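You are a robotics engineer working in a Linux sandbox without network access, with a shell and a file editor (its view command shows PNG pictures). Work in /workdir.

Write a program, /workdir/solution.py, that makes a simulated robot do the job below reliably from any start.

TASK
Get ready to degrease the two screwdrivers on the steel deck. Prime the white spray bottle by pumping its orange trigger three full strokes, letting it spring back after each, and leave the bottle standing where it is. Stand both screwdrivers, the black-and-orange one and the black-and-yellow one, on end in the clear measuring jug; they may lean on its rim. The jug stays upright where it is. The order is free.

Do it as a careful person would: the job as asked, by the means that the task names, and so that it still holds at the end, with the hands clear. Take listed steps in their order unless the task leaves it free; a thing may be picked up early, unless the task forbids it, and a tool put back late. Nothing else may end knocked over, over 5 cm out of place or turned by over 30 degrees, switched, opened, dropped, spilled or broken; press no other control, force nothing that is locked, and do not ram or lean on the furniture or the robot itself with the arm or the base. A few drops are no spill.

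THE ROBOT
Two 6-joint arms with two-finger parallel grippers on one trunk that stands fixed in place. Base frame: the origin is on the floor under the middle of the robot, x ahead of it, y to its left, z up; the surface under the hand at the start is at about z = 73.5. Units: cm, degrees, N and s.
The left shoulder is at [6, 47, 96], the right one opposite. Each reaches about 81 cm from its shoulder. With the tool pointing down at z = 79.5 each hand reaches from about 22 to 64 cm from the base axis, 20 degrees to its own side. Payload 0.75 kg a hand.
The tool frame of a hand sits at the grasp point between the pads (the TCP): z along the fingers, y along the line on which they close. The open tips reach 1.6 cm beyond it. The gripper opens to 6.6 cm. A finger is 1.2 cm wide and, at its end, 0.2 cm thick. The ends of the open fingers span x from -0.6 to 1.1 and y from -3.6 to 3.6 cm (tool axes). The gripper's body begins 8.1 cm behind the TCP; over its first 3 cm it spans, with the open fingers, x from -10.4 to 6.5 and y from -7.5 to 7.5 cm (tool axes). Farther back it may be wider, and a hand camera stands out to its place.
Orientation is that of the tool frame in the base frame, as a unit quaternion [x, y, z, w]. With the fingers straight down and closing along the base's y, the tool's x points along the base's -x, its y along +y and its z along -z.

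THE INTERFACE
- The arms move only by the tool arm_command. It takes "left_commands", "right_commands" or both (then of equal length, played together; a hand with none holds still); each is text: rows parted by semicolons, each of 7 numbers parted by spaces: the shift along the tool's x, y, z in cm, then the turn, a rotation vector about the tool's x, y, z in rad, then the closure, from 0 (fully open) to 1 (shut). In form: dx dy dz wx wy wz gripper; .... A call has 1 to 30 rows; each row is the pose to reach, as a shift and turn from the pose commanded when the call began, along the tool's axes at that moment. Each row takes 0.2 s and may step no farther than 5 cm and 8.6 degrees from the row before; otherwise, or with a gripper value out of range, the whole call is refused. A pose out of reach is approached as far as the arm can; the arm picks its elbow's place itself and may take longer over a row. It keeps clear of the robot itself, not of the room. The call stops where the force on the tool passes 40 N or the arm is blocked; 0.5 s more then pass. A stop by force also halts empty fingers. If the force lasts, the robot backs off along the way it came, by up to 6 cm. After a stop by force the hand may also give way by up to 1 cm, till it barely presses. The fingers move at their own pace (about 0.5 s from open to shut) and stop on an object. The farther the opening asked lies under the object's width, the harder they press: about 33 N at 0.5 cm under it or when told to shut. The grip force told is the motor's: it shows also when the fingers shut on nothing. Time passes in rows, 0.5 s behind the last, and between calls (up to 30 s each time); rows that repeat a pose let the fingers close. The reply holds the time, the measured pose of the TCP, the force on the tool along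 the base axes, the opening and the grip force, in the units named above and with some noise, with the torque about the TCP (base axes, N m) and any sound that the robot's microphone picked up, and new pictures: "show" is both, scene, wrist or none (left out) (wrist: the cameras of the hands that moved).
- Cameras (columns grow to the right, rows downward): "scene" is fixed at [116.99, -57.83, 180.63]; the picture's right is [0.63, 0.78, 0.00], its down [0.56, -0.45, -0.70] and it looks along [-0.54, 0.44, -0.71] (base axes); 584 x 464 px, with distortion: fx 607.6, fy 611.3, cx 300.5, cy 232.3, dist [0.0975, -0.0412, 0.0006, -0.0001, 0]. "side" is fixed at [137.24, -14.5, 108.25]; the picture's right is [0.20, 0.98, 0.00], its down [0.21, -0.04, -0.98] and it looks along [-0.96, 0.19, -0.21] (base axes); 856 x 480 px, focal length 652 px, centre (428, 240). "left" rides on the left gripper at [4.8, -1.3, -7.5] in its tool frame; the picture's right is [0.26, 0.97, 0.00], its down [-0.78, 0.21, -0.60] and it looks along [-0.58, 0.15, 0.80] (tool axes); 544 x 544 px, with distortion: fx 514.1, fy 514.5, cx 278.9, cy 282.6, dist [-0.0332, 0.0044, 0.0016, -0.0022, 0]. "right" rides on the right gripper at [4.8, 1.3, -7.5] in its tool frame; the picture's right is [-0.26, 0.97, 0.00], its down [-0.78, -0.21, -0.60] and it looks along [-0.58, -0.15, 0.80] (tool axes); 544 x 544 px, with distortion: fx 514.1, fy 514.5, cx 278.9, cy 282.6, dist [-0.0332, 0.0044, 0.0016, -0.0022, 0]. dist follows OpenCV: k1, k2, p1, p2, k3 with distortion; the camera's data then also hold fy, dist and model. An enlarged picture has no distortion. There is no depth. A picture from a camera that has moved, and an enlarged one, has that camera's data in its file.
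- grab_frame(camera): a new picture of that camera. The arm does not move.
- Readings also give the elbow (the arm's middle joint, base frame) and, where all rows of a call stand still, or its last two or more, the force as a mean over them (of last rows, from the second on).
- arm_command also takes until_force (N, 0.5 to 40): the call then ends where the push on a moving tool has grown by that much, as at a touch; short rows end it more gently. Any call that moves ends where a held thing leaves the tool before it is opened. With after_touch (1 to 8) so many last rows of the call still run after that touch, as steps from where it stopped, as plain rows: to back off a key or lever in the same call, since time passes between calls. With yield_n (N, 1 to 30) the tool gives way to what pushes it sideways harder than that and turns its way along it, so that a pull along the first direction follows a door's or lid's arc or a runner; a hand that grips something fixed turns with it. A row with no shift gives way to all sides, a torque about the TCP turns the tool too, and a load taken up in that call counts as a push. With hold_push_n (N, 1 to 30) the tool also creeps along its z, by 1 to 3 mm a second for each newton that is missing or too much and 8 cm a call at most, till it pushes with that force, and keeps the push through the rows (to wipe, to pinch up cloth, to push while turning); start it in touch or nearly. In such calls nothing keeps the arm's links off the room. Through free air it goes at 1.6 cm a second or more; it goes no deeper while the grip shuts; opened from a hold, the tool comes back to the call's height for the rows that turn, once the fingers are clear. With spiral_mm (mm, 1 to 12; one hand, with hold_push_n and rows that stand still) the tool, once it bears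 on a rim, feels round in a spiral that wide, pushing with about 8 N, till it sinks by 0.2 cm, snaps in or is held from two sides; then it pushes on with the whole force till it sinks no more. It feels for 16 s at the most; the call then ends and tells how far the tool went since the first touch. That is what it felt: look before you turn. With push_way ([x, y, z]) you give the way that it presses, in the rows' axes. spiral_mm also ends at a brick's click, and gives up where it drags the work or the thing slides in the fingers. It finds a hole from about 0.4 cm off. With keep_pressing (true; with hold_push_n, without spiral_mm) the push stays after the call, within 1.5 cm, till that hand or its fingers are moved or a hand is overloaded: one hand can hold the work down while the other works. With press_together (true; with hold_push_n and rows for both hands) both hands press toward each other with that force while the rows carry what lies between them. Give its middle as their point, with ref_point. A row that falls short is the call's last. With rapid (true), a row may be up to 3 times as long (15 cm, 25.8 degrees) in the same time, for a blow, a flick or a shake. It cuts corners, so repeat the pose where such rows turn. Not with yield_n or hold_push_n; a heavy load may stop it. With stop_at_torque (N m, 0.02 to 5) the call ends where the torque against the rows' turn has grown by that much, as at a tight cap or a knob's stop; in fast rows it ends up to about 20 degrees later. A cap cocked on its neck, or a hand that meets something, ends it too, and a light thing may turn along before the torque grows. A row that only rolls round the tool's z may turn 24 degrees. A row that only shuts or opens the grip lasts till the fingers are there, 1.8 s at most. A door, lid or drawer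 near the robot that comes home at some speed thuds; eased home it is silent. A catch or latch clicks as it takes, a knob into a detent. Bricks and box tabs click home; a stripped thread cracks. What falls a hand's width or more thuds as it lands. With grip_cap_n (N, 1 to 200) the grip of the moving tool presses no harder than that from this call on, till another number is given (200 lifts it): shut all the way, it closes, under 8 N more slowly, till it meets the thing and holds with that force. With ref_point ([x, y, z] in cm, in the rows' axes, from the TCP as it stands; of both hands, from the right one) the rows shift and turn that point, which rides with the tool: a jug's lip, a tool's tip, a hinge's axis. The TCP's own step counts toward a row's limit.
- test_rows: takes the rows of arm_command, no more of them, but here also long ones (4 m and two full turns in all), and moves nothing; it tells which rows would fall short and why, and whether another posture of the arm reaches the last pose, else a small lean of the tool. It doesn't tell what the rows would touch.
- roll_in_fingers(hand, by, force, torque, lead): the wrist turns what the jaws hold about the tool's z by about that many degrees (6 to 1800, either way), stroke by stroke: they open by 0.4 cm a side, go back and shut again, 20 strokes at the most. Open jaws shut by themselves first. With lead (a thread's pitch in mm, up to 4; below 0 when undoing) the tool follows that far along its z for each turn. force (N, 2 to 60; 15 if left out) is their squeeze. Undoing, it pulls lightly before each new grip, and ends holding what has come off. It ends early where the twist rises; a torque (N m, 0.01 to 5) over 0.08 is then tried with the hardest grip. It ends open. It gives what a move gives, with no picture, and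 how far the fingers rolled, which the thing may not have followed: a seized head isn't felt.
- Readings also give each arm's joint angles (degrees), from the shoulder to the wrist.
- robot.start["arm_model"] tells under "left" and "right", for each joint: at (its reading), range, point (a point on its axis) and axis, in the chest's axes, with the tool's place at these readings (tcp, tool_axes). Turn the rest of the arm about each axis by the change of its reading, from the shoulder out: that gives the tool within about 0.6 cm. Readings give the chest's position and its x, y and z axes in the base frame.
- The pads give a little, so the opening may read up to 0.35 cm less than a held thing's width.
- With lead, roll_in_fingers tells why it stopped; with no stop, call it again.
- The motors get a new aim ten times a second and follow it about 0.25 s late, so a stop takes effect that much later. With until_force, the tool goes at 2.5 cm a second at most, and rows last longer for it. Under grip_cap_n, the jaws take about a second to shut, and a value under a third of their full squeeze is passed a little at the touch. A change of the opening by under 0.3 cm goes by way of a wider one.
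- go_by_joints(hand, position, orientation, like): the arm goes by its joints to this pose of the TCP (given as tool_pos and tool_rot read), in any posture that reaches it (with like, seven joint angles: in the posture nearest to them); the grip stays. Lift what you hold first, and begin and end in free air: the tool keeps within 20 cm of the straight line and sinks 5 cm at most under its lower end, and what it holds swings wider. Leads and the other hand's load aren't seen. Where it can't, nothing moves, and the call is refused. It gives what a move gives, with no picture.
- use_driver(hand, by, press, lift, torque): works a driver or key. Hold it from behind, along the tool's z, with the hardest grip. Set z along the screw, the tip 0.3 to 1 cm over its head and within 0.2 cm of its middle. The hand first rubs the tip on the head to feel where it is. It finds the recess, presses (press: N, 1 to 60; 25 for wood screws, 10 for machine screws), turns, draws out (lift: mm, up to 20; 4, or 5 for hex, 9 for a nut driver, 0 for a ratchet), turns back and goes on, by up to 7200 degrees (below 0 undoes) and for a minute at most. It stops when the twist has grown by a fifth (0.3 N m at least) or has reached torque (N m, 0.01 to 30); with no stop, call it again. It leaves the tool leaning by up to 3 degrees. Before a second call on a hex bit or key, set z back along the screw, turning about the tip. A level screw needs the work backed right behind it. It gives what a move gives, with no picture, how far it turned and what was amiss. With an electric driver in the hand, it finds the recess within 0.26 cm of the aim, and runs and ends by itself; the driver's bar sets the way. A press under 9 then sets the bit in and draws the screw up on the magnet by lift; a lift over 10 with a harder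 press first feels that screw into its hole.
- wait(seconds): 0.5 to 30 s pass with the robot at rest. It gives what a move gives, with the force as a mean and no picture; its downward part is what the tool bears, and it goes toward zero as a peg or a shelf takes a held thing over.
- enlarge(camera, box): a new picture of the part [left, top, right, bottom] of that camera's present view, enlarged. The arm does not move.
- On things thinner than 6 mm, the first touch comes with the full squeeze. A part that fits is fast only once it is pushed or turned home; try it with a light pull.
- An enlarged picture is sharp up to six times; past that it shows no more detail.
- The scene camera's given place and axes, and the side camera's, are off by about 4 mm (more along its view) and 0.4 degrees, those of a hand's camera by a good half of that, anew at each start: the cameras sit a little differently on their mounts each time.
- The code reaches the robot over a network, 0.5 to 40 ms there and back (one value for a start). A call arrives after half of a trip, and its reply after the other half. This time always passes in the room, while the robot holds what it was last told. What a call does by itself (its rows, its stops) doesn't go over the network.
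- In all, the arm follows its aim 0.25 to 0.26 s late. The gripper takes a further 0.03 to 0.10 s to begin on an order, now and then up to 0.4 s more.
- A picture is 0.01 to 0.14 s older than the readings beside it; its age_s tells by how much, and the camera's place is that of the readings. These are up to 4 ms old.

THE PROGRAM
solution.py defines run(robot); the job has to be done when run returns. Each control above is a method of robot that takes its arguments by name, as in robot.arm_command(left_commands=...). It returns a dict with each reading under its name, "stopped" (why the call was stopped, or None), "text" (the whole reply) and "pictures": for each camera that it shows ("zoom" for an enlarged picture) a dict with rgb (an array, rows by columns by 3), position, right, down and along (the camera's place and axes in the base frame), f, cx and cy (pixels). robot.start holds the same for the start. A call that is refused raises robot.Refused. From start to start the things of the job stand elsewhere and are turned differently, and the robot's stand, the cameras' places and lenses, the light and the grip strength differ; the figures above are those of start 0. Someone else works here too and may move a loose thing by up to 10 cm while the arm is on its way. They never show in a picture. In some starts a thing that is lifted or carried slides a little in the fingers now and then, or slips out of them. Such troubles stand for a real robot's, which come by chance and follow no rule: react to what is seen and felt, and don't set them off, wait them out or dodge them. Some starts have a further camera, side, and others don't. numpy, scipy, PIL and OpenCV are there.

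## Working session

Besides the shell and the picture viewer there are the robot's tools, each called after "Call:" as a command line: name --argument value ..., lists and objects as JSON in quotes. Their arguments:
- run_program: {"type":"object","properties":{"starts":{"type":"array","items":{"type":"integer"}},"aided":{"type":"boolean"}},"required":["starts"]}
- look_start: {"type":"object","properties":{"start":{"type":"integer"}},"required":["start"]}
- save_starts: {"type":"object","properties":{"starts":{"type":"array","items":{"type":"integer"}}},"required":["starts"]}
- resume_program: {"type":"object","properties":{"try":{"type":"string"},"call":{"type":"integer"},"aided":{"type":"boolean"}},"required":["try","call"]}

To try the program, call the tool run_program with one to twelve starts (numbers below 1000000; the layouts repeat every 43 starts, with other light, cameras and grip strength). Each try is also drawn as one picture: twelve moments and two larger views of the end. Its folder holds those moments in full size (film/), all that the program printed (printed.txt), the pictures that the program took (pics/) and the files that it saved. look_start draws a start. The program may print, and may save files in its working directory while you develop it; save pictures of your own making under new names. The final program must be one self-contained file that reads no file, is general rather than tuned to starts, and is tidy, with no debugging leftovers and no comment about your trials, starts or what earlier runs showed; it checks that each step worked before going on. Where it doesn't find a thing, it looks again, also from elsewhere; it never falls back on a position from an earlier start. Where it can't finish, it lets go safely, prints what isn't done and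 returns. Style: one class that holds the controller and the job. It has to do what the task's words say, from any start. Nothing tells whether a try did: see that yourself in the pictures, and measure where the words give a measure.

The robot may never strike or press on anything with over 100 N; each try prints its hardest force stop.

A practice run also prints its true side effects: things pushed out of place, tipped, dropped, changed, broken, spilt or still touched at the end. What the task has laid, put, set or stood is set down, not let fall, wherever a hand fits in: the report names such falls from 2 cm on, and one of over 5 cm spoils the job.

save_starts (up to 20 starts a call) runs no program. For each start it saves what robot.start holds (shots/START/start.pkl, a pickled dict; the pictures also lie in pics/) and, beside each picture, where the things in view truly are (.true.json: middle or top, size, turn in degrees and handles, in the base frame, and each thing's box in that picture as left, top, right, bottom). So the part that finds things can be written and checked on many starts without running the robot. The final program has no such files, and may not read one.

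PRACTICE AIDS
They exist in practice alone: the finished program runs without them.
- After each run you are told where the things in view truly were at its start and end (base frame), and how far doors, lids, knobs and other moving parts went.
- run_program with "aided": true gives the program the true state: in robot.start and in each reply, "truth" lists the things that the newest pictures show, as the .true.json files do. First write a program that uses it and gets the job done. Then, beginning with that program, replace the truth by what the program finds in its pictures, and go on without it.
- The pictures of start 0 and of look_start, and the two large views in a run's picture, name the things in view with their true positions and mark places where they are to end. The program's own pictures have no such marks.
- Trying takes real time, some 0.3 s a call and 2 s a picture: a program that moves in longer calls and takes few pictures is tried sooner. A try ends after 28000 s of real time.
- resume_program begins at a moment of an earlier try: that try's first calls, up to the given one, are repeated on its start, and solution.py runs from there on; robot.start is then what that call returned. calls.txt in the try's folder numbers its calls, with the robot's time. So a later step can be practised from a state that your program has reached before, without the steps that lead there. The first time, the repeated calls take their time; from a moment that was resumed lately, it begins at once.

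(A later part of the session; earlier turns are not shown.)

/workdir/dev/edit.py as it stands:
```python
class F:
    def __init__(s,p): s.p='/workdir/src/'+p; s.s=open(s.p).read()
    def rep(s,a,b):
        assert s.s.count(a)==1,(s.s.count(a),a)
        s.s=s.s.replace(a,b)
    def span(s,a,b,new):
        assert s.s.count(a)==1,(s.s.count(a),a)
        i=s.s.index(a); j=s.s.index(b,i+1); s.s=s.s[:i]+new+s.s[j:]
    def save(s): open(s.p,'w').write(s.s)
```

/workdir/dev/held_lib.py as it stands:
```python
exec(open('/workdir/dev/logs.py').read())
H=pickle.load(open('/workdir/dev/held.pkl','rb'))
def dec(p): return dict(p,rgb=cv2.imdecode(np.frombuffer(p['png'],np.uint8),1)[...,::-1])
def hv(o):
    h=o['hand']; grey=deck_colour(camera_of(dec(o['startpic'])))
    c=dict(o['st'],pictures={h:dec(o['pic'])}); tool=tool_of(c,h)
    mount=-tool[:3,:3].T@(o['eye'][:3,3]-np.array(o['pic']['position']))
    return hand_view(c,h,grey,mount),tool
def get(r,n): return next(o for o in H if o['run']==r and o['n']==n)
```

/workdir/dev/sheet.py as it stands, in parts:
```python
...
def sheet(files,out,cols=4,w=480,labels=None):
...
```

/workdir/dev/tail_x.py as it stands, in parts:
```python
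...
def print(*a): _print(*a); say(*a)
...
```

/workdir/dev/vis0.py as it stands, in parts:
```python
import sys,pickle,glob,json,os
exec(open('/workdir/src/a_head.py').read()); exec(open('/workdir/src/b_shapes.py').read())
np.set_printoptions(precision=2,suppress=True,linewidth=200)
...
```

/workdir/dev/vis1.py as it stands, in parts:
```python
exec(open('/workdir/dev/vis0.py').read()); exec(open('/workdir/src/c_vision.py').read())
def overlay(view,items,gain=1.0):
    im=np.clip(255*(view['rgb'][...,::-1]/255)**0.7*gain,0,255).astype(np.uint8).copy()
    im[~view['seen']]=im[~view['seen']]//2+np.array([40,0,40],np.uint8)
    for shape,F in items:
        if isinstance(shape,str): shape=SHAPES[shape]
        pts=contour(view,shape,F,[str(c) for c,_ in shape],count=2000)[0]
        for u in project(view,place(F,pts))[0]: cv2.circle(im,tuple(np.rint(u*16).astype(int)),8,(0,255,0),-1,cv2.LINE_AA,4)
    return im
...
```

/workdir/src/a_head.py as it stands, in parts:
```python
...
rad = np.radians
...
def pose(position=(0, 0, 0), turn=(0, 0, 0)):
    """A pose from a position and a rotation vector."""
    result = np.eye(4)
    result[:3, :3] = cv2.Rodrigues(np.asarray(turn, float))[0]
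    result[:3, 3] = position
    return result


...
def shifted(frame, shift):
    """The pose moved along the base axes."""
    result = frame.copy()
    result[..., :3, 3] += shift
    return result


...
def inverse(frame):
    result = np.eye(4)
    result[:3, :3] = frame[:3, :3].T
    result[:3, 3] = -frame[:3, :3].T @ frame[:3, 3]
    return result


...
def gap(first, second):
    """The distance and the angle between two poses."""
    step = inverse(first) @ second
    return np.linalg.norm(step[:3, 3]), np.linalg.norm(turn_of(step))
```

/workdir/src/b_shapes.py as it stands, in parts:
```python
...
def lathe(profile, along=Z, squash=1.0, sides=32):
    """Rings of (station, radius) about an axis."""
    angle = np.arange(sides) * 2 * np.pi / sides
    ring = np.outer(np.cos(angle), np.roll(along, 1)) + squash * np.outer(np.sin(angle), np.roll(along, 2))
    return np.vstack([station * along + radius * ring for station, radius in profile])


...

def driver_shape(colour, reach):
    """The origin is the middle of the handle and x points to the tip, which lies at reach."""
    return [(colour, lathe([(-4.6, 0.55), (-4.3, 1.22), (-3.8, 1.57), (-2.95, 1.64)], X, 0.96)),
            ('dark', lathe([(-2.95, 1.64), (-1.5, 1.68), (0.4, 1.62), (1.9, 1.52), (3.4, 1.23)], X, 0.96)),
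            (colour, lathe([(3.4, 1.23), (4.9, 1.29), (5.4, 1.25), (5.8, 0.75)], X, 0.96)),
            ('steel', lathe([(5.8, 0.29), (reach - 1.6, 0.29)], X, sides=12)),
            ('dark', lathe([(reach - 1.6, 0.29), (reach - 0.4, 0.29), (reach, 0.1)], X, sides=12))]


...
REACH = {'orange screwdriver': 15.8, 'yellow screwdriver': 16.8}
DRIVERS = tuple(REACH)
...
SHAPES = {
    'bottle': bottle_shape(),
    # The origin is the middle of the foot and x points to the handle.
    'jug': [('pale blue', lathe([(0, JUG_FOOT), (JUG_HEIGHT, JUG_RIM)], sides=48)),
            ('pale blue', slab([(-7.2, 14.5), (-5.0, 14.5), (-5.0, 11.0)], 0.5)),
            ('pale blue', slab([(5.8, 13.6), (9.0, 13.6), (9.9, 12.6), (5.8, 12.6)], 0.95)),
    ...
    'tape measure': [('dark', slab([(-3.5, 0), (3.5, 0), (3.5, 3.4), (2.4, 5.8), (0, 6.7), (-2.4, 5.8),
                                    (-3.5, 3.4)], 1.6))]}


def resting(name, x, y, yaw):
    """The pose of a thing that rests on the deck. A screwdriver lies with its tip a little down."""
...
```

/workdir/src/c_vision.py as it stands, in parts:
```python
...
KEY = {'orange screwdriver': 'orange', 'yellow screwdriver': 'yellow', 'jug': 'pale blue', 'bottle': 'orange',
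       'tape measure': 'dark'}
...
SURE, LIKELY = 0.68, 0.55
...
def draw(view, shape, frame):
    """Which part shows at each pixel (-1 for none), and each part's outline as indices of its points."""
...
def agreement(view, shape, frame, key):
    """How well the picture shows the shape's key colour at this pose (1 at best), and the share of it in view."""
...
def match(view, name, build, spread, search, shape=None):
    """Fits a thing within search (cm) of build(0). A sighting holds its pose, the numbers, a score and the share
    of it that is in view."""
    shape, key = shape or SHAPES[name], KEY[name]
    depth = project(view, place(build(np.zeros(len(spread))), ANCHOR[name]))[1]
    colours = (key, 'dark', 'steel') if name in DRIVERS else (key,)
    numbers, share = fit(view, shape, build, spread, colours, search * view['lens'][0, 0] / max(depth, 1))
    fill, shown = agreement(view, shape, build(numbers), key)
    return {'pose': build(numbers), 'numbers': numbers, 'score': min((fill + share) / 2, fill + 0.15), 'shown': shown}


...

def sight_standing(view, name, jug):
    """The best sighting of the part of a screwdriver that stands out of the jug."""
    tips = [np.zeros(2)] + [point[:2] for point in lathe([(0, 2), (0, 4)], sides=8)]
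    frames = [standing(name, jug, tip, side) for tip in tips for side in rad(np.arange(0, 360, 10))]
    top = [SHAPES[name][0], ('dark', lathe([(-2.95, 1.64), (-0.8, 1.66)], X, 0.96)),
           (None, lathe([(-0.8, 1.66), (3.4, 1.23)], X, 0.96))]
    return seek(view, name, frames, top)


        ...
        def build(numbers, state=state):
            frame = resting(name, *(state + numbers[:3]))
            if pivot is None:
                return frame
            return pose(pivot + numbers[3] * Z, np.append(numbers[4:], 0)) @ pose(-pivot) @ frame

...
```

View /workdir/v/s1.png

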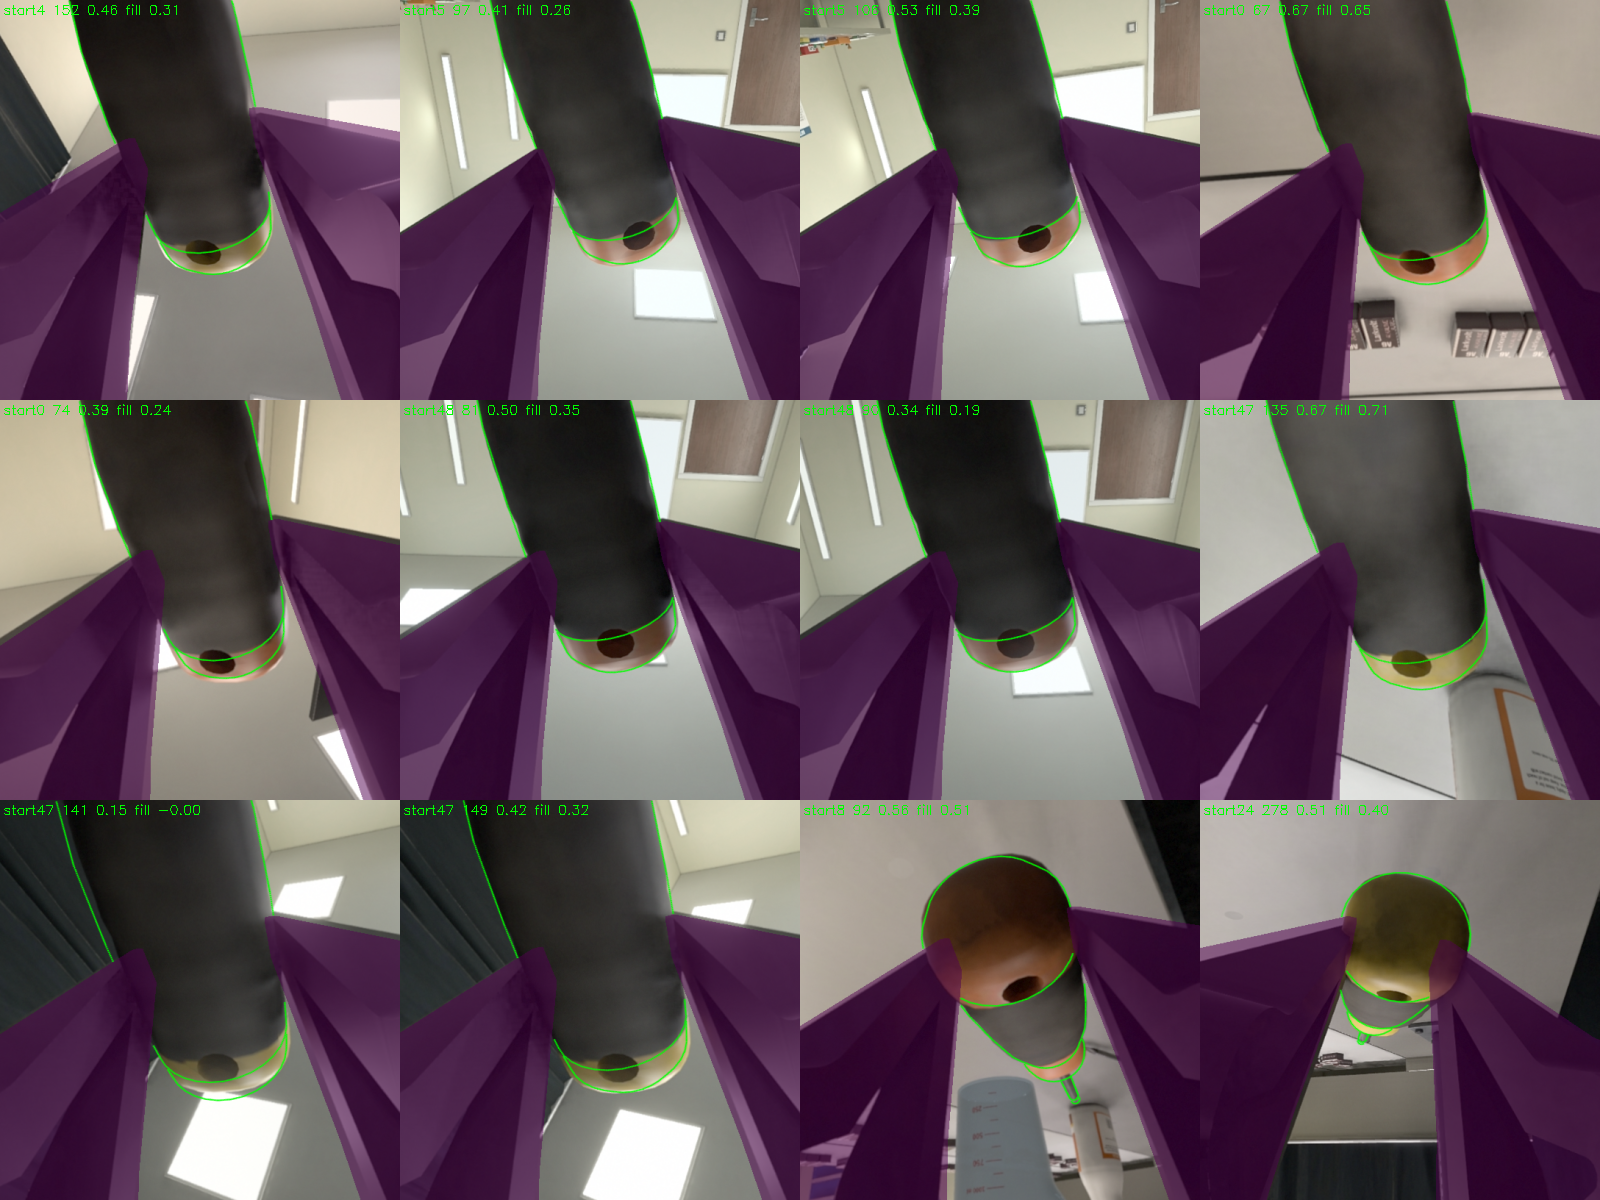

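```bash
cd /workdir && cp -r src bak/src_run017 && cat > dev/e1.py <<'E'
exec(open('/workdir/dev/edit.py').read())
f=F('b_shapes.py')
f.rep('''def driver_shape(colour, reach):
    """The origin is the middle of the handle and x points to the tip, which lies at reach."""
    return [(colour, lathe([(-4.6, 0.55), (-4.3, 1.22), (-3.8, 1.57), (-2.95, 1.64)], X, 0.96)),
            ('dark', lathe([(-2.95, 1.64), (-1.5, 1.68), (0.4, 1.62), (1.9, 1.52), (3.4, 1.23)], X, 0.96)),
            (colour, lathe([(3.4, 1.23), (4.9, 1.29), (5.4, 1.25), (5.8, 0.75)], X, 0.96)),
''','''def driver_shape(colour, reach, girth=(1, 1, 0.96)):
    """The origin is the middle of the handle and x points to the tip, which lies at reach."""
    return [(colour, lathe([(-4.6, 0.55), (-4.3, 1.22), (-3.8, 1.57), (-2.95, 1.64)], X) * girth),
            ('dark', lathe([(-2.95, 1.64), (-1.5, 1.68), (0.4, 1.62), (1.9, 1.52), (3.4, 1.23)], X) * girth),
            (colour, lathe([(3.4, 1.23), (4.9, 1.29), (5.4, 1.25), (5.8, 0.75)], X) * girth),
''')
f.rep('''                                    (-3.5, 3.4)], 1.6))]}
''','''                                    (-3.5, 3.4)], 1.6))]}
# The handles are a little flat, so one that has rolled onto its narrow side looks slimmer.
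ROLLED = {name: driver_shape(name.split()[0], REACH[name], (1, 0.92, 1.02)) for name in DRIVERS}
''')
f.save()
f=F('c_vision.py')
f.rep('''    return {'pose': build(numbers), 'numbers': numbers, 'score': min((fill + share) / 2, fill + 0.15), 'shown': shown}
''','''    return {'pose': build(numbers), 'numbers': numbers, 'score': min((fill + share) / 2, fill + 0.15), 'shown': shown,
            'edge': share}
''')
f.rep('''def sight_standing(view, name, jug):''','''def likeness(view, shape, frame, key):
    """How much of a shape shows its colours at this pose, less how much of its key colour lies right beside it."""
    parts, maps = draw(view, shape, frame)[0], view['maps']
    own = (parts >= 0) & view['seen']
    width = int(0.1 * view['lens'][0, 0]) | 1
    near = (cv2.dilate(own.astype(np.uint8), np.ones((width, width))) > 0) & view['seen']
    keyed = np.isin(parts, [k for k, (colour, _) in enumerate(shape) if colour == key])
    right = np.where(keyed, np.maximum(maps[key], 0.5 * maps['dark']), maps['dark'])[own].sum()
    return float(right / (own.sum() + 2 * maps[key][near & ~keyed].sum() + 1))


def sight_held(view, name, tool, in_hand):
    """The best sighting of a screwdriver that had this pose in the fingers, and may have slid or swung since."""
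    def near(guess, shape=SHAPES[name]):
        seen = match(view, name, lambda numbers: tool @ pose(numbers[:3], numbers[3:]) @ guess,
                     [0.8, 0.15, 0.4, rad(1.5), rad(6), rad(1.5)], 1.0, shape)
        return dict(seen, score=(seen['edge'] + likeness(view, shape[:3], seen['pose'], KEY[name])) / 2)

    found = [near(in_hand)]
    if found[0]['score'] < 0.8:
        found.append(near(in_hand, ROLLED[name]))
    if max(seen['score'] for seen in found) < 0.8:
        small = {'pose': view['pose'], 'lens': view['lens'] * [[0.25], [0.25], [1]], 'seen': view['seen'][::4, ::4],
                 'maps': {colour: image[::4, ::4] for colour, image in view['maps'].items()}}
        level = shifted(in_hand, -in_hand[:3, 3])
        guesses = [pose((0.3, 0, depth), swing * Y) @ level @ pose(along * X) for swing in rad(np.arange(-120, 121, 10))
                   for depth in (0, 0.8, 1.6) for along in (-1, 0, 1, 2, 3, 4)]
        guesses.sort(key=lambda guess: -likeness(small, SHAPES[name][:3], tool @ guess, KEY[name]))
        found += [near(inverse(tool) @ near(guess)['pose']) for guess in guesses[:12]]
    return max(found, key=lambda seen: seen['score'] - 0.1 * min(gap(tool @ in_hand, seen['pose'])[1], 0.5))


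def sight_standing(view, name, jug):''')
f.save()
E
python dev/e1.py && cat > dev/t_h2.py <<'E'
exec(open('/workdir/dev/held_lib.py').read())
import time
S=[]
for k,o in enumerate(H):
    if not (o['first']['score']<SURE or k%6==0): continue
    v,tool=hv(o); name=o['name']; nums=o['first']['numbers']
    ih=inverse(pose(nums[:3],nums[3:]))@inverse(tool)@o['first']['pose']
    t=time.time(); s=sight_held(v,name,tool,ih); t=time.time()-t
    d=gap(tool@ih,s['pose']); old=gap(o['seen']['pose'],s['pose']); T=o['truth']
    ax=np.array(T['centre'])-T['handles'][0]; ax/=np.linalg.norm(ax); err=np.degrees(np.arccos(np.clip(ax@s['pose'][:3,0],-1,1)))
    S.append(s['score'])
    if s['score']<0.8 or d[1]>0.15 or o['first']['score']<0.55: print(o['run'][-11:],o['n'],'old %.2f/%.2f new %.2f edge %.2f'%(o['first']['score'],o['seen']['score'],s['score'],s['edge']),'change %.1f %.0f'%(d[0],np.degrees(d[1])),'vs old %.1f %.0f'%(old[0],np.degrees(old[1])),'true err %.0f'%err if o['fresh'] else '','t %.1f'%t)
print(len(S),np.percentile(S,[0,5,25,50,75]))
E
time python dev/t_h2.py
```

```text
012_start14 150 old 0.74/0.74 new 0.76 edge 0.58 change 0.3 1 vs old 0.0 0 true err 5 t 1.5
012_start15 83 old 0.68/0.70 new 0.70 edge 0.47 change 0.2 1 vs old 0.0 0 true err 4 t 1.5
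012_start3 85 old 0.71/0.71 new 0.79 edge 0.66 change 0.2 1 vs old 0.0 0 true err 5 t 1.9
012_start4 100 old 0.65/0.67 new 0.72 edge 0.59 change 0.1 1 vs old 0.2 2 true err 8 t 1.6
012_start4 106 old 0.67/0.68 new 0.72 edge 0.58 change 0.2 2 vs old 0.2 2 true err 8 t 1.7
012_start4 109 old 0.64/0.67 new 0.73 edge 0.56 change 0.2 2 vs old 0.2 2 true err 7 t 1.7
012_start4 152 old 0.46/0.46 new 0.84 edge 0.73 change 0.1 3 vs old 0.0 0 true err 1 t 0.0
012_start4 157 old 0.45/0.45 new 0.82 edge 0.69 change 0.1 3 vs old 0.0 0 true err 2 t 0.0
012_start4 160 old 0.43/0.43 new 0.83 edge 0.70 change 0.1 3 vs old 0.1 3 true err 1 t 0.0
012_start5 97 old 0.41/0.41 new 0.80 edge 0.66 change 0.1 1 vs old 0.1 3 true err 7 t 1.7
012_start5 103 old 0.41/0.41 new 0.82 edge 0.69 change 0.1 1 vs old 0.1 2 true err 7 t 1.7
012_start5 106 old 0.53/0.54 new 0.81 edge 0.68 change 0.1 1 vs old 0.1 2 true err 8 t 0.1
012_start5 109 old 0.51/0.51 new 0.82 edge 0.70 change 0.1 1 vs old 0.0 0 true err 8 t 0.1
012_start8 92 old 0.56/0.56 new 0.67 edge 0.62 change 0.2 1 vs old 0.0 0 true err 5 t 1.6
012_start8 105 old 0.76/0.76 new 0.78 edge 0.63 change 0.1 1 vs old 0.0 0 true err 4 t 1.5
012_start9 82 old 0.47/0.47 new 0.60 edge 0.57 change 0.2 14 vs old 0.0 0 true err 7 t 1.5
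012_start9 194 old 0.72/0.72 new 0.78 edge 0.63 change 0.1 3 vs old 0.0 0 true err 5 t 1.9
012_start9 205 old 0.67/0.68 new 0.74 edge 0.55 change 0.2 2 vs old 0.0 0 true err 6 t 1.8
012_start9 207 old 0.66/0.66 new 0.73 edge 0.55 change 0.0 0 vs old 0.0 0 true err 6 t 1.8
014_start17 193 old 0.67/0.69 new 0.76 edge 0.62 change 0.1 2 vs old 0.0 0 true err 3 t 1.6
014_start17 198 old 0.67/0.70 new 0.77 edge 0.64 change 0.1 0 vs old 0.0 0 true err 4 t 1.7
014_start18 153 old 0.77/0.77 new 0.78 edge 0.64 change 0.1 0 vs old 0.0 0 true err 5 t 1.7
014_start20 148 old 0.77/0.77 new 0.78 edge 0.63 change 0.4 1 vs old 0.0 0 true err 3 t 1.7
014_start24 101 old 0.76/0.76 new 0.78 edge 0.63 change 0.0 0 vs old 0.0 0 true err 10 t 1.6
014_start24 181 old 0.67/0.67 new 0.71 edge 0.50 change 0.1 2 vs old 0.0 1 true err 3 t 2.0
014_start24 186 old 0.66/0.66 new 0.70 edge 0.48 change 0.0 1 vs old 0.0 0 true err 3 t 1.7
014_start24 191 old 0.68/0.68 new 0.74 edge 0.56 change 0.0 1 vs old 0.1 1 true err 3 t 1.6
014_start24 204 old 0.73/0.73 new 0.77 edge 0.60 change 0.5 6 vs old 0.0 0 true err 4 t 1.8
014_start24 278 old 0.51/0.51 new 0.62 edge 0.61 change 0.5 2 vs old 0.0 0 true err 6 t 1.6
014_start24 285 old 0.79/0.79 new 0.79 edge 0.64 change 0.3 2 vs old 0.0 0 true err 3 t 1.5
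014_start24 395 old 0.34/0.68 new 0.69 edge 0.55 change 0.7 26 vs old 0.0 0 true err 8 t 1.6
014_start24 406 old 0.77/0.77 new 0.79 edge 0.64 change 0.0 0 vs old 0.0 0 true err 4 t 1.6
014_start24 431 old 0.75/0.75 new 0.78 edge 0.61 change 0.1 0 vs old 0.0 0 true err 5 t 1.8
014_start24 453 old 0.59/0.59 new 0.67 edge 0.53 change 1.4 25 vs old 1.1 18 true err 14 t 1.4
014_start24 455 old 0.60/0.68 new 0.67 edge 0.53 change 0.3 2 vs old 0.7 12 true err 4 t 1.4
014_start24 504 old 0.67/0.67 new 0.68 edge 0.56 change 0.7 4 vs old 0.0 0 true err 6 t 1.6
014_start24 511 old 0.78/0.78 new 0.78 edge 0.61 change 0.4 1 vs old 0.0 0 true err 3 t 1.6
014_start3 71 old 0.75/0.75 new 0.79 edge 0.64 change 0.2 0 vs old 0.0 0 true err 4 t 1.8
014_start3 79 old 0.68/0.68 new 0.77 edge 0.63 change 0.3 9 vs old 0.0 0 true err 6 t 1.7
015_start0 74 old 0.39/0.40 new 0.78 edge 0.63 change 0.2 1 vs old 0.0 1 true err 4 t 1.7
015_start0 80 old 0.37/0.39 new 0.75 edge 0.55 change 0.2 6 vs old 0.2 5 true err 3 t 1.8
015_start0 84 old 0.37/0.38 new 0.80 edge 0.67 change 0.1 3 vs old 0.2 3 true err 3 t 0.1
015_start0 87 old 0.37/0.37 new 0.79 edge 0.65 change 0.1 1 vs old 0.0 1 true err 4 t 1.7
015_start16 181 old 0.74/0.74 new 0.78 edge 0.62 change 0.0 0 vs old 0.0 0 true err 7 t 1.7
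015_start17 118 old 0.72/0.72 new 0.78 edge 0.65 change 0.1 1 vs old 0.0 0 true err 5 t 1.9
015_start19 105 old 0.65/0.68 new 0.78 edge 0.64 change 0.3 4 vs old 0.1 2 true err 4 t 1.8
015_start19 111 old 0.68/0.68 new 0.77 edge 0.63 change 0.2 1 vs old 0.0 1 true err 5 t 1.6
015_start2 212 old 0.76/0.76 new 0.79 edge 0.65 change 0.0 0 vs old 0.0 0 true err 7 t 1.7
015_start24 101 old 0.73/0.73 new 0.78 edge 0.64 change 0.1 0 vs old 0.0 0 true err 9 t 1.6
015_start26 72 old 0.67/0.67 new 0.71 edge 0.59 change 0.3 3 vs old 0.0 0 true err 1 t 1.7
015_start26 86 old 0.76/0.76 new 0.77 edge 0.63 change 0.0 0 vs old 0.0 0 true err 10 t 1.7
015_start30 155 old 0.73/0.73 new 0.77 edge 0.67 change 0.0 1 vs old 0.0 0 true err 5 t 1.7
015_start30 200 old 0.27/0.69 new 0.72 edge 0.57 change 0.6 17 vs old 0.9 10 true err 6 t 1.5
015_start30 207 old 0.44/0.76 new 0.82 edge 0.70 change 1.4 15 vs old 1.9 33 true err 28 t 1.6
015_start30 219 old 0.79/0.79 new 0.78 edge 0.65 change 0.1 1 vs old 0.0 0 true err 4 t 1.5
016_start17 73 old 0.74/0.74 new 0.78 edge 0.61 change 0.2 2 vs old 0.1 1 true err 3 t 1.8
016_start2 77 old 0.54/0.71 new 0.78 edge 0.63 change 0.4 20 vs old 0.2 2 true err 6 t 1.6
016_start2 90 old 0.78/0.78 new 0.80 edge 0.65 change 0.0 1 vs old 0.0 0 true err 8 t 1.6
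016_start24 157 old 0.64/0.66 new 0.73 edge 0.56 change 0.2 8 vs old 0.0 0 true err 2 t 1.9
016_start24 162 old 0.64/0.65 new 0.73 edge 0.56 change 0.1 1 vs old 0.0 0 true err 2 t 1.7
016_start30 84 old 0.75/0.75 new 0.78 edge 0.65 change 0.4 2 vs old 0.0 0 true err 5 t 1.6
016_start30 91 old 0.65/0.66 new 0.75 edge 0.62 change 0.1 0 vs old 0.0 0 true err 4 t 2.3
016_start30 97 old 0.65/0.65 new 0.75 edge 0.61 change 0.1 0 vs old 0.0 1 true err 4 t 1.7
016_start30 100 old 0.67/0.67 new 0.74 edge 0.60 change 0.1 0 vs old 0.0 0 true err 3 t 1.7
016_start32 85 old 0.73/0.73 new 0.77 edge 0.63 change 0.2 1 vs old 0.0 0 true err 8 t 1.6
016_start48 81 old 0.50/0.51 new 0.80 edge 0.67 change 0.4 7 vs old 0.0 0 true err 9 t 1.7
016_start48 87 old 0.50/0.51 new 0.80 edge 0.66 change 0.4 7 vs old 0.0 0 true err 8 t 1.6
016_start48 90 old 0.34/0.34 new 0.79 edge 0.66 change 0.4 8 vs old 0.0 2 true err 9 t 1.9
016_start48 93 old 0.42/0.42 new 0.80 edge 0.67 change 0.4 7 vs old 0.1 2 true err 8 t 1.9
016_start52 133 old 0.78/0.78 new 0.79 edge 0.65 change 0.1 1 vs old 0.0 0 true err 5 t 1.7
016_start60 89 old 0.68/0.68 new 0.75 edge 0.60 change 0.1 7 vs old 0.0 0 true err 7 t 1.8
016_start60 102 old 0.65/0.69 new 0.74 edge 0.57 change 0.1 1 vs old 0.0 1 true err 6 t 1.7
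016_start60 193 old 0.73/0.73 new 0.76 edge 0.59 change 0.3 2 vs old 0.3 1 true err 6 t 1.6
016_start67 84 old 0.73/0.73 new 0.76 edge 0.57 change 0.0 1 vs old 0.0 0 true err 10 t 1.6
016_start67 139 old 0.65/0.65 new 0.70 edge 0.46 change 0.2 2 vs old 0.0 0 true err 4 t 1.7
016_start67 144 old 0.66/0.67 new 0.70 edge 0.47 change 0.1 0 vs old 0.0 0 true err 4 t 1.6
016_start73 131 old 0.79/0.79 new 0.80 edge 0.66 change 0.2 1 vs old 0.0 0 true err 4 t 1.6
017_start46 249 old 0.76/0.76 new 0.79 edge 0.64 change 0.2 1 vs old 0.0 0 true err 2 t 1.6
017_start47 90 old 0.78/0.78 new 0.80 edge 0.66 change 0.2 1 vs old 0.0 0 true err 5 t 1.7
017_start47 135 old 0.67/0.67 new 0.79 edge 0.63 change 0.1 2 vs old 0.1 1 true err 3 t 1.6
017_start47 141 old 0.15/0.21 new 0.69 edge 0.47 change 0.5 3 vs old 0.5 2 true err 1 t 1.5
017_start47 146 old 0.16/0.29 new 0.72 edge 0.51 change 0.1 1 vs old 0.7 12 true err 2 t 1.5
017_start47 149 old 0.42/0.44 new 0.73 edge 0.52 change 0.1 3 vs old 0.1 2 true err 1 t 1.6
017_start51 82 old 0.79/0.79 new 0.79 edge 0.68 change 0.2 1 vs old 0.0 0 true err 5 t 1.6
017_start51 141 old 0.76/0.76 new 0.80 edge 0.70 change 0.0 0 vs old 0.0 0 true err 4 t 1.5
017_start54 149 old 0.71/0.71 new 0.77 edge 0.63 change 0.0 0 vs old 0.0 0 true err 5 t 1.5
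017_start61 208 old 0.73/0.73 new 0.77 edge 0.65 change 0.0 0 vs old 0.0 0 true err 4 t 1.5
017_start62 103 old 0.40/0.48 new 0.53 edge 0.22 change 1.0 19 vs old 1.2 40 true err 12 t 1.7
017_start62 122 old 0.67/0.71 new 0.74 edge 0.60 change 0.7 3 vs old 0.7 3 true err 6 t 1.7
017_start62 179 old 0.76/0.76 new 0.78 edge 0.65 change 0.0 0 vs old 0.0 0 true err 6 t 1.5
017_start66 106 old 0.02/0.20 new 0.79 edge 0.65 change 1.6 119 vs old 1.5 146 true err 171 t 1.5
017_start66 114 old -0.00/0.12 new 0.63 edge 0.41 change 2.2 110 vs old 3.3 82 true err 169 t 1.6
017_start66 120 old 0.01/0.10 new 0.59 edge 0.26 change 2.3 124 vs old 0.8 145 true err 156 t 1.6
017_start66 122 old 0.02/0.10 new 0.65 edge 0.42 change 2.3 109 vs old 1.6 130 true err 171 t 1.6
017_start66 135 old 0.00/0.10 new 0.84 edge 0.75 change 1.7 79 vs old 1.6 54 true err 2 t 1.5
017_start66 141 old -0.01/0.13 new 0.67 edge 0.48 change 2.7 108 vs old 3.2 85 true err 172 t 1.5
017_start66 144 old -0.02/0.09 new 0.83 edge 0.72 change 1.7 78 vs old 3.2 79 true err 3 t 1.5
017_start66 146 old -0.01/0.08 new 0.82 edge 0.71 change 1.7 78 vs old 1.2 61 true err 3 t 1.5
017_start66 252 old 0.78/0.78 new 0.80 edge 0.67 change 0.1 0 vs old 0.0 0 true err 5 t 1.5
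160 [0.53 0.67 0.76 0.8  0.81]
real	3m11.641s
user	3m9.111s
sys	0m1.580s
```

```bash
cd /workdir && cat > dev/t_h3.py <<'E'
exec(open('/workdir/dev/held_lib.py').read())
ims=[];lab=[]
for r,n in [('015_start30',207),('015_start30',200),('017_start62',103),('014_start24',453),('017_start66',114),('017_start66',122)]:
    o=get(r,n); v,tool=hv(o); name=o['name']; nums=o['first']['numbers']
    ih=inverse(pose(nums[:3],nums[3:]))@inverse(tool)@o['first']['pose']
    s=sight_held(v,name,tool,ih)
    T=o['truth']; ax=np.array(T['centre'])-T['handles'][0]; ax/=np.linalg.norm(ax); a=tool[:3,:3].T@ax
    print(r,n,'true dir in tool',a,'start',ih[:3,0],ih[:3,3],'new',(inverse(tool)@s['pose'])[:3,0],(inverse(tool)@s['pose'])[:3,3],'old',(inverse(tool)@o['seen']['pose'])[:3,0],(inverse(tool)@o['seen']['pose'])[:3,3])
    for F in (s['pose'],o['seen']['pose']):
        m=match(v,name,lambda x:F,[1e-6],0.2)
        ims.append(overlay(v,[(name,F)])); lab.append('%s %d lk %.2f fill %.2f e %.2f'%(r[9:],n,likeness(v,SHAPES[name][:3],F,KEY[name]),agreement(v,SHAPES[name],F,KEY[name])[0],m['edge']))
sheet(ims,'/workdir/v/s1.png',4,400,lab)
E
python dev/t_h3.py
```

```text
015_start30 207 true dir in tool [-0.17  0.02  0.99] start [-0.39  0.01  0.92] [-0.47  0.03  2.89] new [-0.61  0.03  0.79] [-1.84  0.15  2.86] old [-0.08  0.03  1.  ] [-0.1   0.14  3.51]
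015_start30 200 true dir in tool [-0.46  0.04  0.89] start [-0.77 -0.    0.64] [-1.42  0.    2.6 ] new [-0.54 -0.01  0.84] [-1.3   0.08  3.2 ] old [-0.39  0.01  0.92] [-0.47  0.03  2.89]
017_start62 103 true dir in tool [-0.99 -0.08 -0.14] start [-0.97  0.   -0.26] [-2.15  0.    0.61] new [-1.   -0.07  0.06] [-1.95 -0.37  1.47] old [-0.8  -0.04 -0.6 ] [-1.56 -0.56  0.39]
014_start24 453 true dir in tool [-0.46  0.02  0.89] start [-0.28 -0.02  0.96] [-1.11 -0.12  2.77] new [-0.66 -0.02  0.75] [-2.5  -0.06  2.8 ] old [-0.4  -0.02  0.92] [-1.93 -0.12  3.76]
017_start66 114 true dir in tool [-0.1  -0.05  0.99] start [-1.    0.01  0.06] [-1.15 -0.11  0.29] new [ 0.29  0.01 -0.96] [-1.79 -0.04  2.43] old [-0.91 -0.03 -0.42] [-2.65 -0.3  -0.74]
017_start66 122 true dir in tool [-0.12 -0.03  0.99] start [-1.    0.01  0.06] [-1.15 -0.11  0.29] new [ 0.28  0.01 -0.96] [-1.78 -0.12  2.53] old [-0.91 -0.03  0.41] [-2.71 -0.21  1.23]
```

View /workdir/v/s1.png

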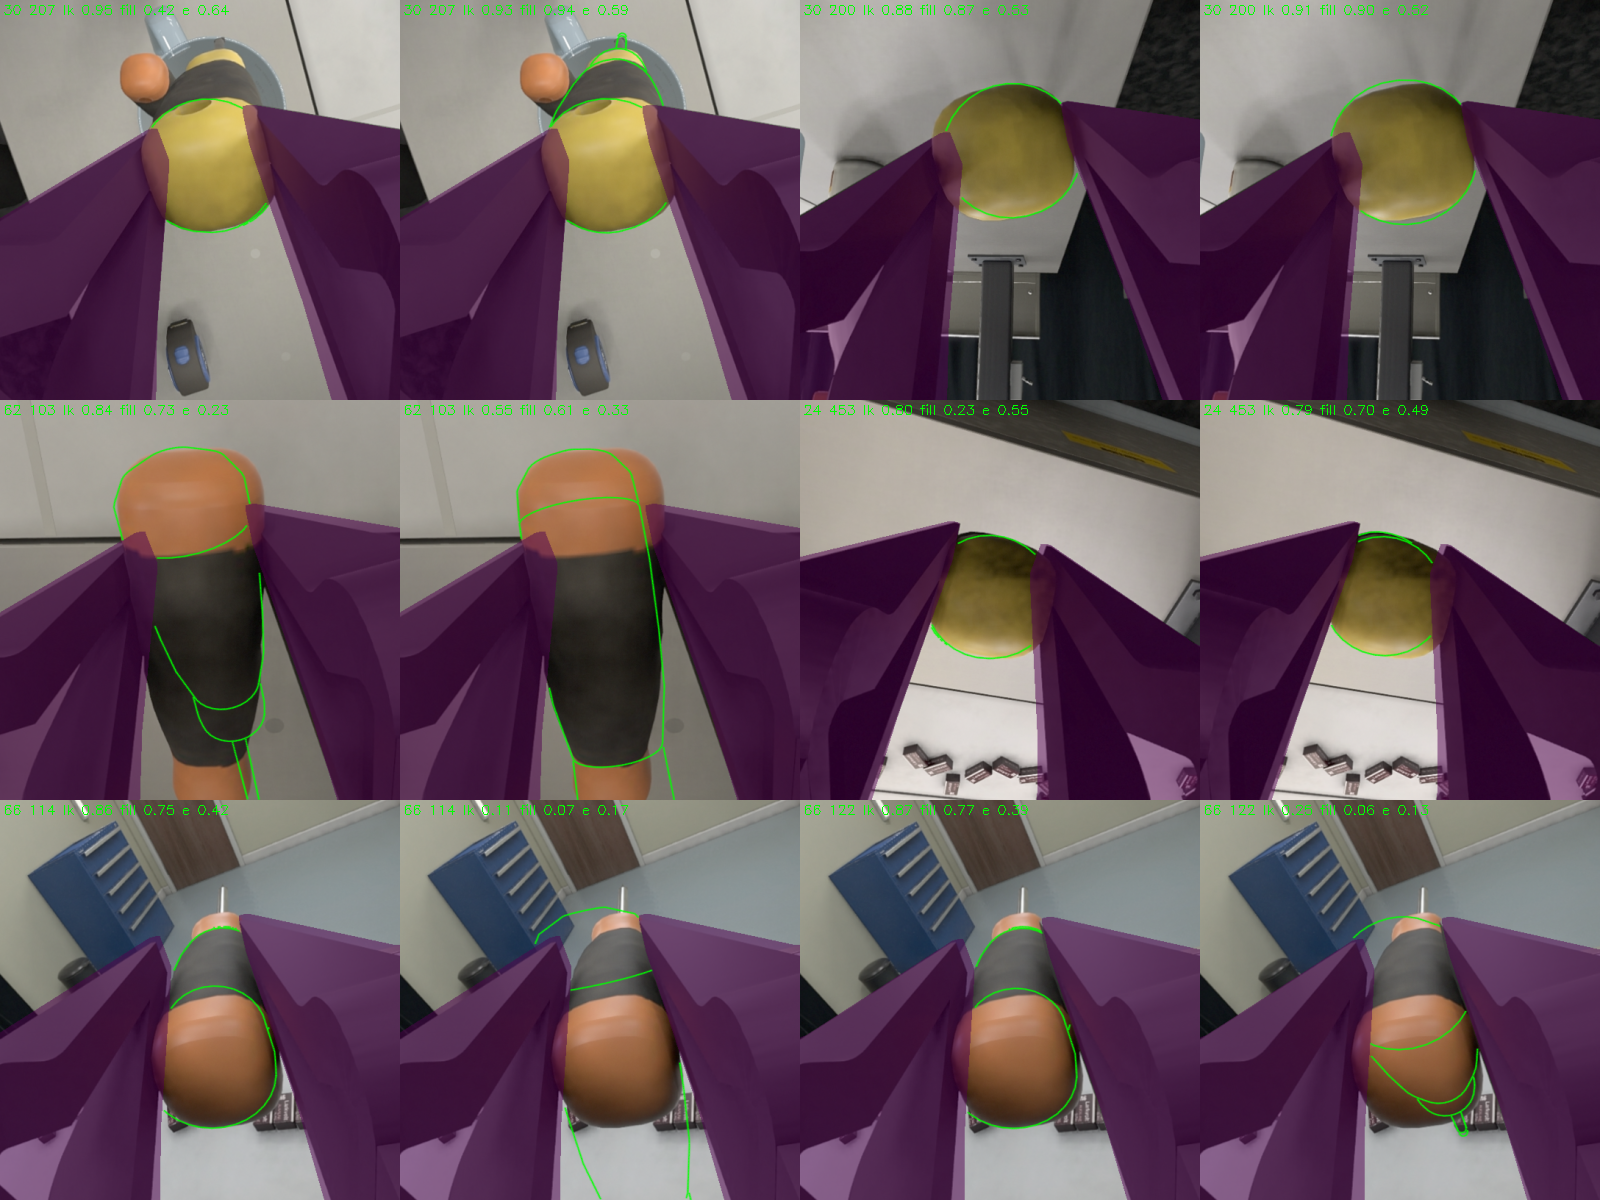

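```bash
cd /workdir && cat > dev/e2.py <<'E'
exec(open('/workdir/dev/edit.py').read())
f=F('c_vision.py')
f.rep('''    return {'pose': build(numbers), 'numbers': numbers, 'score': min((fill + share) / 2, fill + 0.15), 'shown': shown,
            'edge': share}
''','''    return {'pose': build(numbers), 'numbers': numbers, 'score': min((fill + share) / 2, fill + 0.15), 'shown': shown,
            'fill': fill, 'outline': share}
''')
f.span('def sight_held(','def sight_standing(','''def sight_held(view, name, tool, in_hand):
    """The best sighting of a screwdriver that had this pose in the fingers, and may have slid or swung since."""
    def near(guess, shape=SHAPES[name], play=1):
        seen = match(view, name, lambda numbers: tool @ pose(numbers[:3], numbers[3:]) @ guess,
                     [0.8, 0.15 * play, 0.4, rad(1.5), rad(6), rad(1.5) * play], 1.0, shape)
        score = (seen['outline'] + seen['fill'] + likeness(view, shape[:3], seen['pose'], KEY[name])) / 3
        return dict(seen, score=score - 0.1 * min(gap(tool @ in_hand, seen['pose'])[1], 0.5))

    found = [near(in_hand)]
    if found[0]['score'] < 0.8:
        small = {'pose': view['pose'], 'lens': view['lens'] * [[0.25], [0.25], [1]], 'seen': view['seen'][::4, ::4],
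                 'maps': {colour: image[::4, ::4] for colour, image in view['maps'].items()}}
        guesses = [pose((0.3, 0, depth), swing * Y) @ shifted(in_hand, -in_hand[:3, 3]) @ pose(along * X)
                   for swing in rad(np.arange(-120, 121, 10)) for depth in (0, 0.8, 1.6) for along in range(-1, 5)]
        guesses = sorted((guess for guess in guesses if guess[2, 0] > min(in_hand[2, 0], 0) - 0.2),
                         key=lambda guess: -likeness(small, SHAPES[name][:3], tool @ guess, KEY[name]))
        for guess in [in_hand] + guesses[:10]:
            guess = inverse(tool) @ near(guess, play=3)['pose']
            found += [near(guess), near(guess, ROLLED[name], 2)]
    return max(found, key=lambda seen: seen['score'])


''')
f.save()
E
python dev/e2.py && sed -i "s/s\['edge'\]/s['outline']/; s/if s\['score'\]<0.8 or/if s['score']<0.7 or old[0]>0.4 or old[1]>0.08 or/" dev/t_h2.py && time python dev/t_h2.py
```

```text
012_start4 152 old 0.46/0.46 new 0.66 edge 0.74 change 0.1 2 vs old 0.1 1 true err 2 t 1.7
012_start4 157 old 0.45/0.45 new 0.64 edge 0.69 change 0.1 3 vs old 0.0 0 true err 2 t 1.8
012_start4 160 old 0.43/0.43 new 0.64 edge 0.71 change 0.2 3 vs old 0.1 3 true err 1 t 1.8
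012_start5 97 old 0.41/0.41 new 0.62 edge 0.67 change 0.1 2 vs old 0.1 2 true err 7 t 1.9
012_start5 103 old 0.41/0.41 new 0.63 edge 0.69 change 0.1 1 vs old 0.1 2 true err 7 t 1.8
012_start5 106 old 0.53/0.54 new 0.67 edge 0.70 change 0.1 1 vs old 0.1 2 true err 8 t 2.0
012_start5 109 old 0.51/0.51 new 0.68 edge 0.72 change 0.1 0 vs old 0.0 0 true err 8 t 2.0
012_start8 92 old 0.56/0.56 new 0.62 edge 0.64 change 0.2 2 vs old 0.0 1 true err 5 t 1.6
012_start9 82 old 0.47/0.47 new 0.50 edge 0.57 change 0.2 14 vs old 0.0 0 true err 7 t 1.6
014_start24 278 old 0.51/0.51 new 0.55 edge 0.61 change 0.5 2 vs old 0.0 0 true err 6 t 2.0
014_start24 395 old 0.34/0.68 new 0.69 edge 0.56 change 0.7 26 vs old 0.0 1 true err 8 t 1.9
014_start24 453 old 0.59/0.59 new 0.65 edge 0.46 change 0.8 8 vs old 0.5 1 true err 4 t 1.7
014_start24 455 old 0.60/0.68 new 0.69 edge 0.56 change 1.1 15 vs old 0.3 1 true err 11 t 1.7
014_start3 79 old 0.68/0.68 new 0.74 edge 0.61 change 0.3 9 vs old 0.0 0 true err 6 t 1.8
015_start0 74 old 0.39/0.40 new 0.57 edge 0.57 change 0.2 7 vs old 0.3 7 true err 3 t 2.1
015_start0 80 old 0.37/0.39 new 0.56 edge 0.56 change 0.2 9 vs old 0.3 8 true err 4 t 2.0
015_start0 84 old 0.37/0.38 new 0.60 edge 0.67 change 0.1 3 vs old 0.2 3 true err 3 t 1.9
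015_start0 87 old 0.37/0.37 new 0.60 edge 0.65 change 0.1 1 vs old 0.0 1 true err 4 t 2.0
015_start19 75 old 0.56/0.58 new 0.69 edge 0.66 change 0.3 2 vs old 0.1 1 true err 4 t 2.0
015_start30 200 old 0.27/0.69 new 0.75 edge 0.61 change 0.9 25 vs old 0.6 2 true err 3 t 2.7
015_start30 207 old 0.44/0.76 new 0.77 edge 0.55 change 0.8 18 vs old 0.1 2 true err 5 t 2.0
016_start2 77 old 0.54/0.71 new 0.80 edge 0.65 change 0.4 20 vs old 0.2 4 true err 6 t 1.9
016_start48 81 old 0.50/0.51 new 0.64 edge 0.66 change 0.4 6 vs old 0.0 0 true err 9 t 2.1
016_start48 87 old 0.50/0.51 new 0.64 edge 0.66 change 0.4 6 vs old 0.0 0 true err 8 t 2.0
016_start48 90 old 0.34/0.34 new 0.58 edge 0.64 change 0.4 6 vs old 0.0 0 true err 10 t 2.2
016_start48 93 old 0.42/0.42 new 0.61 edge 0.68 change 0.4 7 vs old 0.1 2 true err 8 t 2.0
017_start47 141 old 0.15/0.21 new 0.48 edge 0.40 change 0.7 11 vs old 0.8 13 true err 13 t 2.1
017_start47 146 old 0.16/0.29 new 0.54 edge 0.54 change 0.1 0 vs old 0.7 11 true err 2 t 2.0
017_start47 149 old 0.42/0.44 new 0.59 edge 0.52 change 0.1 3 vs old 0.1 2 true err 1 t 1.9
017_start62 103 old 0.40/0.48 new 0.78 edge 0.60 change 1.3 12 vs old 0.9 29 true err 6 t 2.1
017_start62 122 old 0.67/0.71 new 0.77 edge 0.61 change 0.7 3 vs old 0.8 3 true err 6 t 2.0
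017_start66 106 old 0.02/0.20 new 0.57 edge 0.41 change 1.3 64 vs old 3.2 37 true err 7 t 1.8
017_start66 114 old -0.00/0.12 new 0.59 edge 0.29 change 1.2 73 vs old 2.6 102 true err 8 t 2.0
017_start66 120 old 0.01/0.10 new 0.56 edge 0.32 change 2.4 113 vs old 4.0 92 true err 33 t 2.1
017_start66 122 old 0.02/0.10 new 0.57 edge 0.25 change 2.5 113 vs old 4.0 92 true err 33 t 2.1
017_start66 135 old 0.00/0.10 new 0.80 edge 0.72 change 1.7 79 vs old 1.6 54 true err 2 t 2.0
017_start66 141 old -0.01/0.13 new 0.79 edge 0.71 change 1.7 78 vs old 2.5 102 true err 3 t 2.1
017_start66 144 old -0.02/0.09 new 0.80 edge 0.71 change 1.7 78 vs old 3.2 79 true err 3 t 1.9
017_start66 146 old -0.01/0.08 new 0.63 edge 0.52 change 0.6 68 vs old 1.9 51 true err 11 t 1.9
160 [0.48 0.57 0.74 0.81 0.84]
real	2m59.614s
user	2m54.506s
sys	0m1.705s
```

```bash
cd /workdir && cat dev/t_route.py; cat dev/t_mc.py
```

```text
exec(open('/workdir/dev/logs.py').read())
import time
new_route=route
src=open('/workdir/bak/src_run016/d_arm.py').read(); exec(src[src.index('def route('):src.index('def rate_poses(')]); old_route=route
def tree(T,skip=()):
    return cKDTree(np.vstack([place(F,SKINS[n]) for n,F in T.items() if n not in skip]+[place(T['jug'],JUG_TRIM)]))
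R=[]; rng=np.random.default_rng(0)
for s in range(int(sys.argv[1]),33,2):
    if s==6: continue
    d,T=load_start(s); eye=np.array(d['pictures']['scene']['position']); pairs=[]
    for h in HANDS:
        for n in DRIVERS:
            tr=tree(T,[n]); o=sorted(grasp_options(h,T[n],tr,USUAL_GRIPS),key=lambda x:-x[0])
            for m,g,op in o[:1]+o[len(o)//3:len(o)//3+1]:
                st=stand_option(h,n,inverse(g),T['jug'],tr,None,eye,np.zeros)
                if st:
                    D=standing(n,T['jug'],st[1],st[2],1.5)@turned(X,st[3])
                    pairs.append((h,shifted(T[n]@g,8*Z),shifted(D@g,HOVER*Z),np.vstack([finger_balls(3.2),hand_balls(h),driver_balls(n,inverse(g))]),tr))
    for h,a,b,car,tr in pairs:
        row=[]
        for fn,ex in ((old_route,(tr,rng)),(new_route,(True,tr,rng))):
            t0=time.time(); r=fn(h,joints_for(h,a),joints_for(h,b),car,*ex); dt=time.time()-t0
            p=sweep(r,1); P=links(h,p)[2][:,:3,3]; row+=[clearance(*arm_balls(h,p,car),tr).min(),len(p),P[:,0].min(),P[:,0].max(),P[:,2].max(),dt]
        R.append(row)
R=np.array(R); print(len(R)); print(np.percentile(R,[2,10,50,90,98],axis=0).round(1))
exec(open('/workdir/dev/logs.py').read())
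if len(sys.argv)>2: exec(open(sys.argv[2]).read())
import time
def tree(T,skip=()):
    return cKDTree(np.vstack([place(F,SKINS[n]) for n,F in T.items() if n not in skip]+[place(T['jug'],JUG_TRIM)]))
rng=np.random.default_rng(1); bad=[]; tot=0; t0=time.time(); ms=[]
for s in range(33):
    if s==6: continue
    d,T=load_start(s)
    for name in DRIVERS:
        tr=tree(T,[name]); k=0; F0=T[name]; tries=0
        while k<int(sys.argv[1]) and tries<300:
            tries+=1
            a=rng.uniform(0,2*np.pi); r=rng.uniform(4,10)
            F=resting(name,F0[0,3]+r*np.cos(a),F0[1,3]+r*np.sin(a),heading(F0[:3,0])+rad(rng.uniform(-8,8)))
            pts=place(F,SKINS[name]); mid=place(F,5*X)
            if tr.query(pts)[0].min()<1.5 or not (31<mid[0]<68) or F[0,3]<29: continue
            k+=1; tot+=1
            o=[m for h in HANDS for m,g,op in grasp_options(h,F,tr,USUAL_GRIPS)]
            if not o:
                oo=[(m,h,g,op) for h in HANDS for m,g,op in grasp_options(h,F,tr,AWKWARD_GRIPS)]; o=[x[0] for x in oo]
                if oo: m,h,g,op=max(oo,key=lambda x:x[0]); print("awk",s,name[0],h,len(oo),"m %.1f way %d tilt %d roll %d g %.1f %.1f o %.1f" % (m, np.sign(g[0,0]), np.degrees(np.arcsin(g[0,2])), np.degrees(np.arcsin(g[1,2])), g[0,3],g[2,3], op))
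            ms.append(max(o,default=-99))
            if not o: bad.append((s,name[0],F[:2,3].round(1).tolist(),round(np.degrees(heading(F[:3,0]))),round(tr.query(pts)[0].min(),1)))
print(len(bad),'of',tot,'%.2f s each'%((time.time()-t0)/tot),np.percentile(ms,[2,5,10,50]))
for b in bad[:40]: print(b)
```

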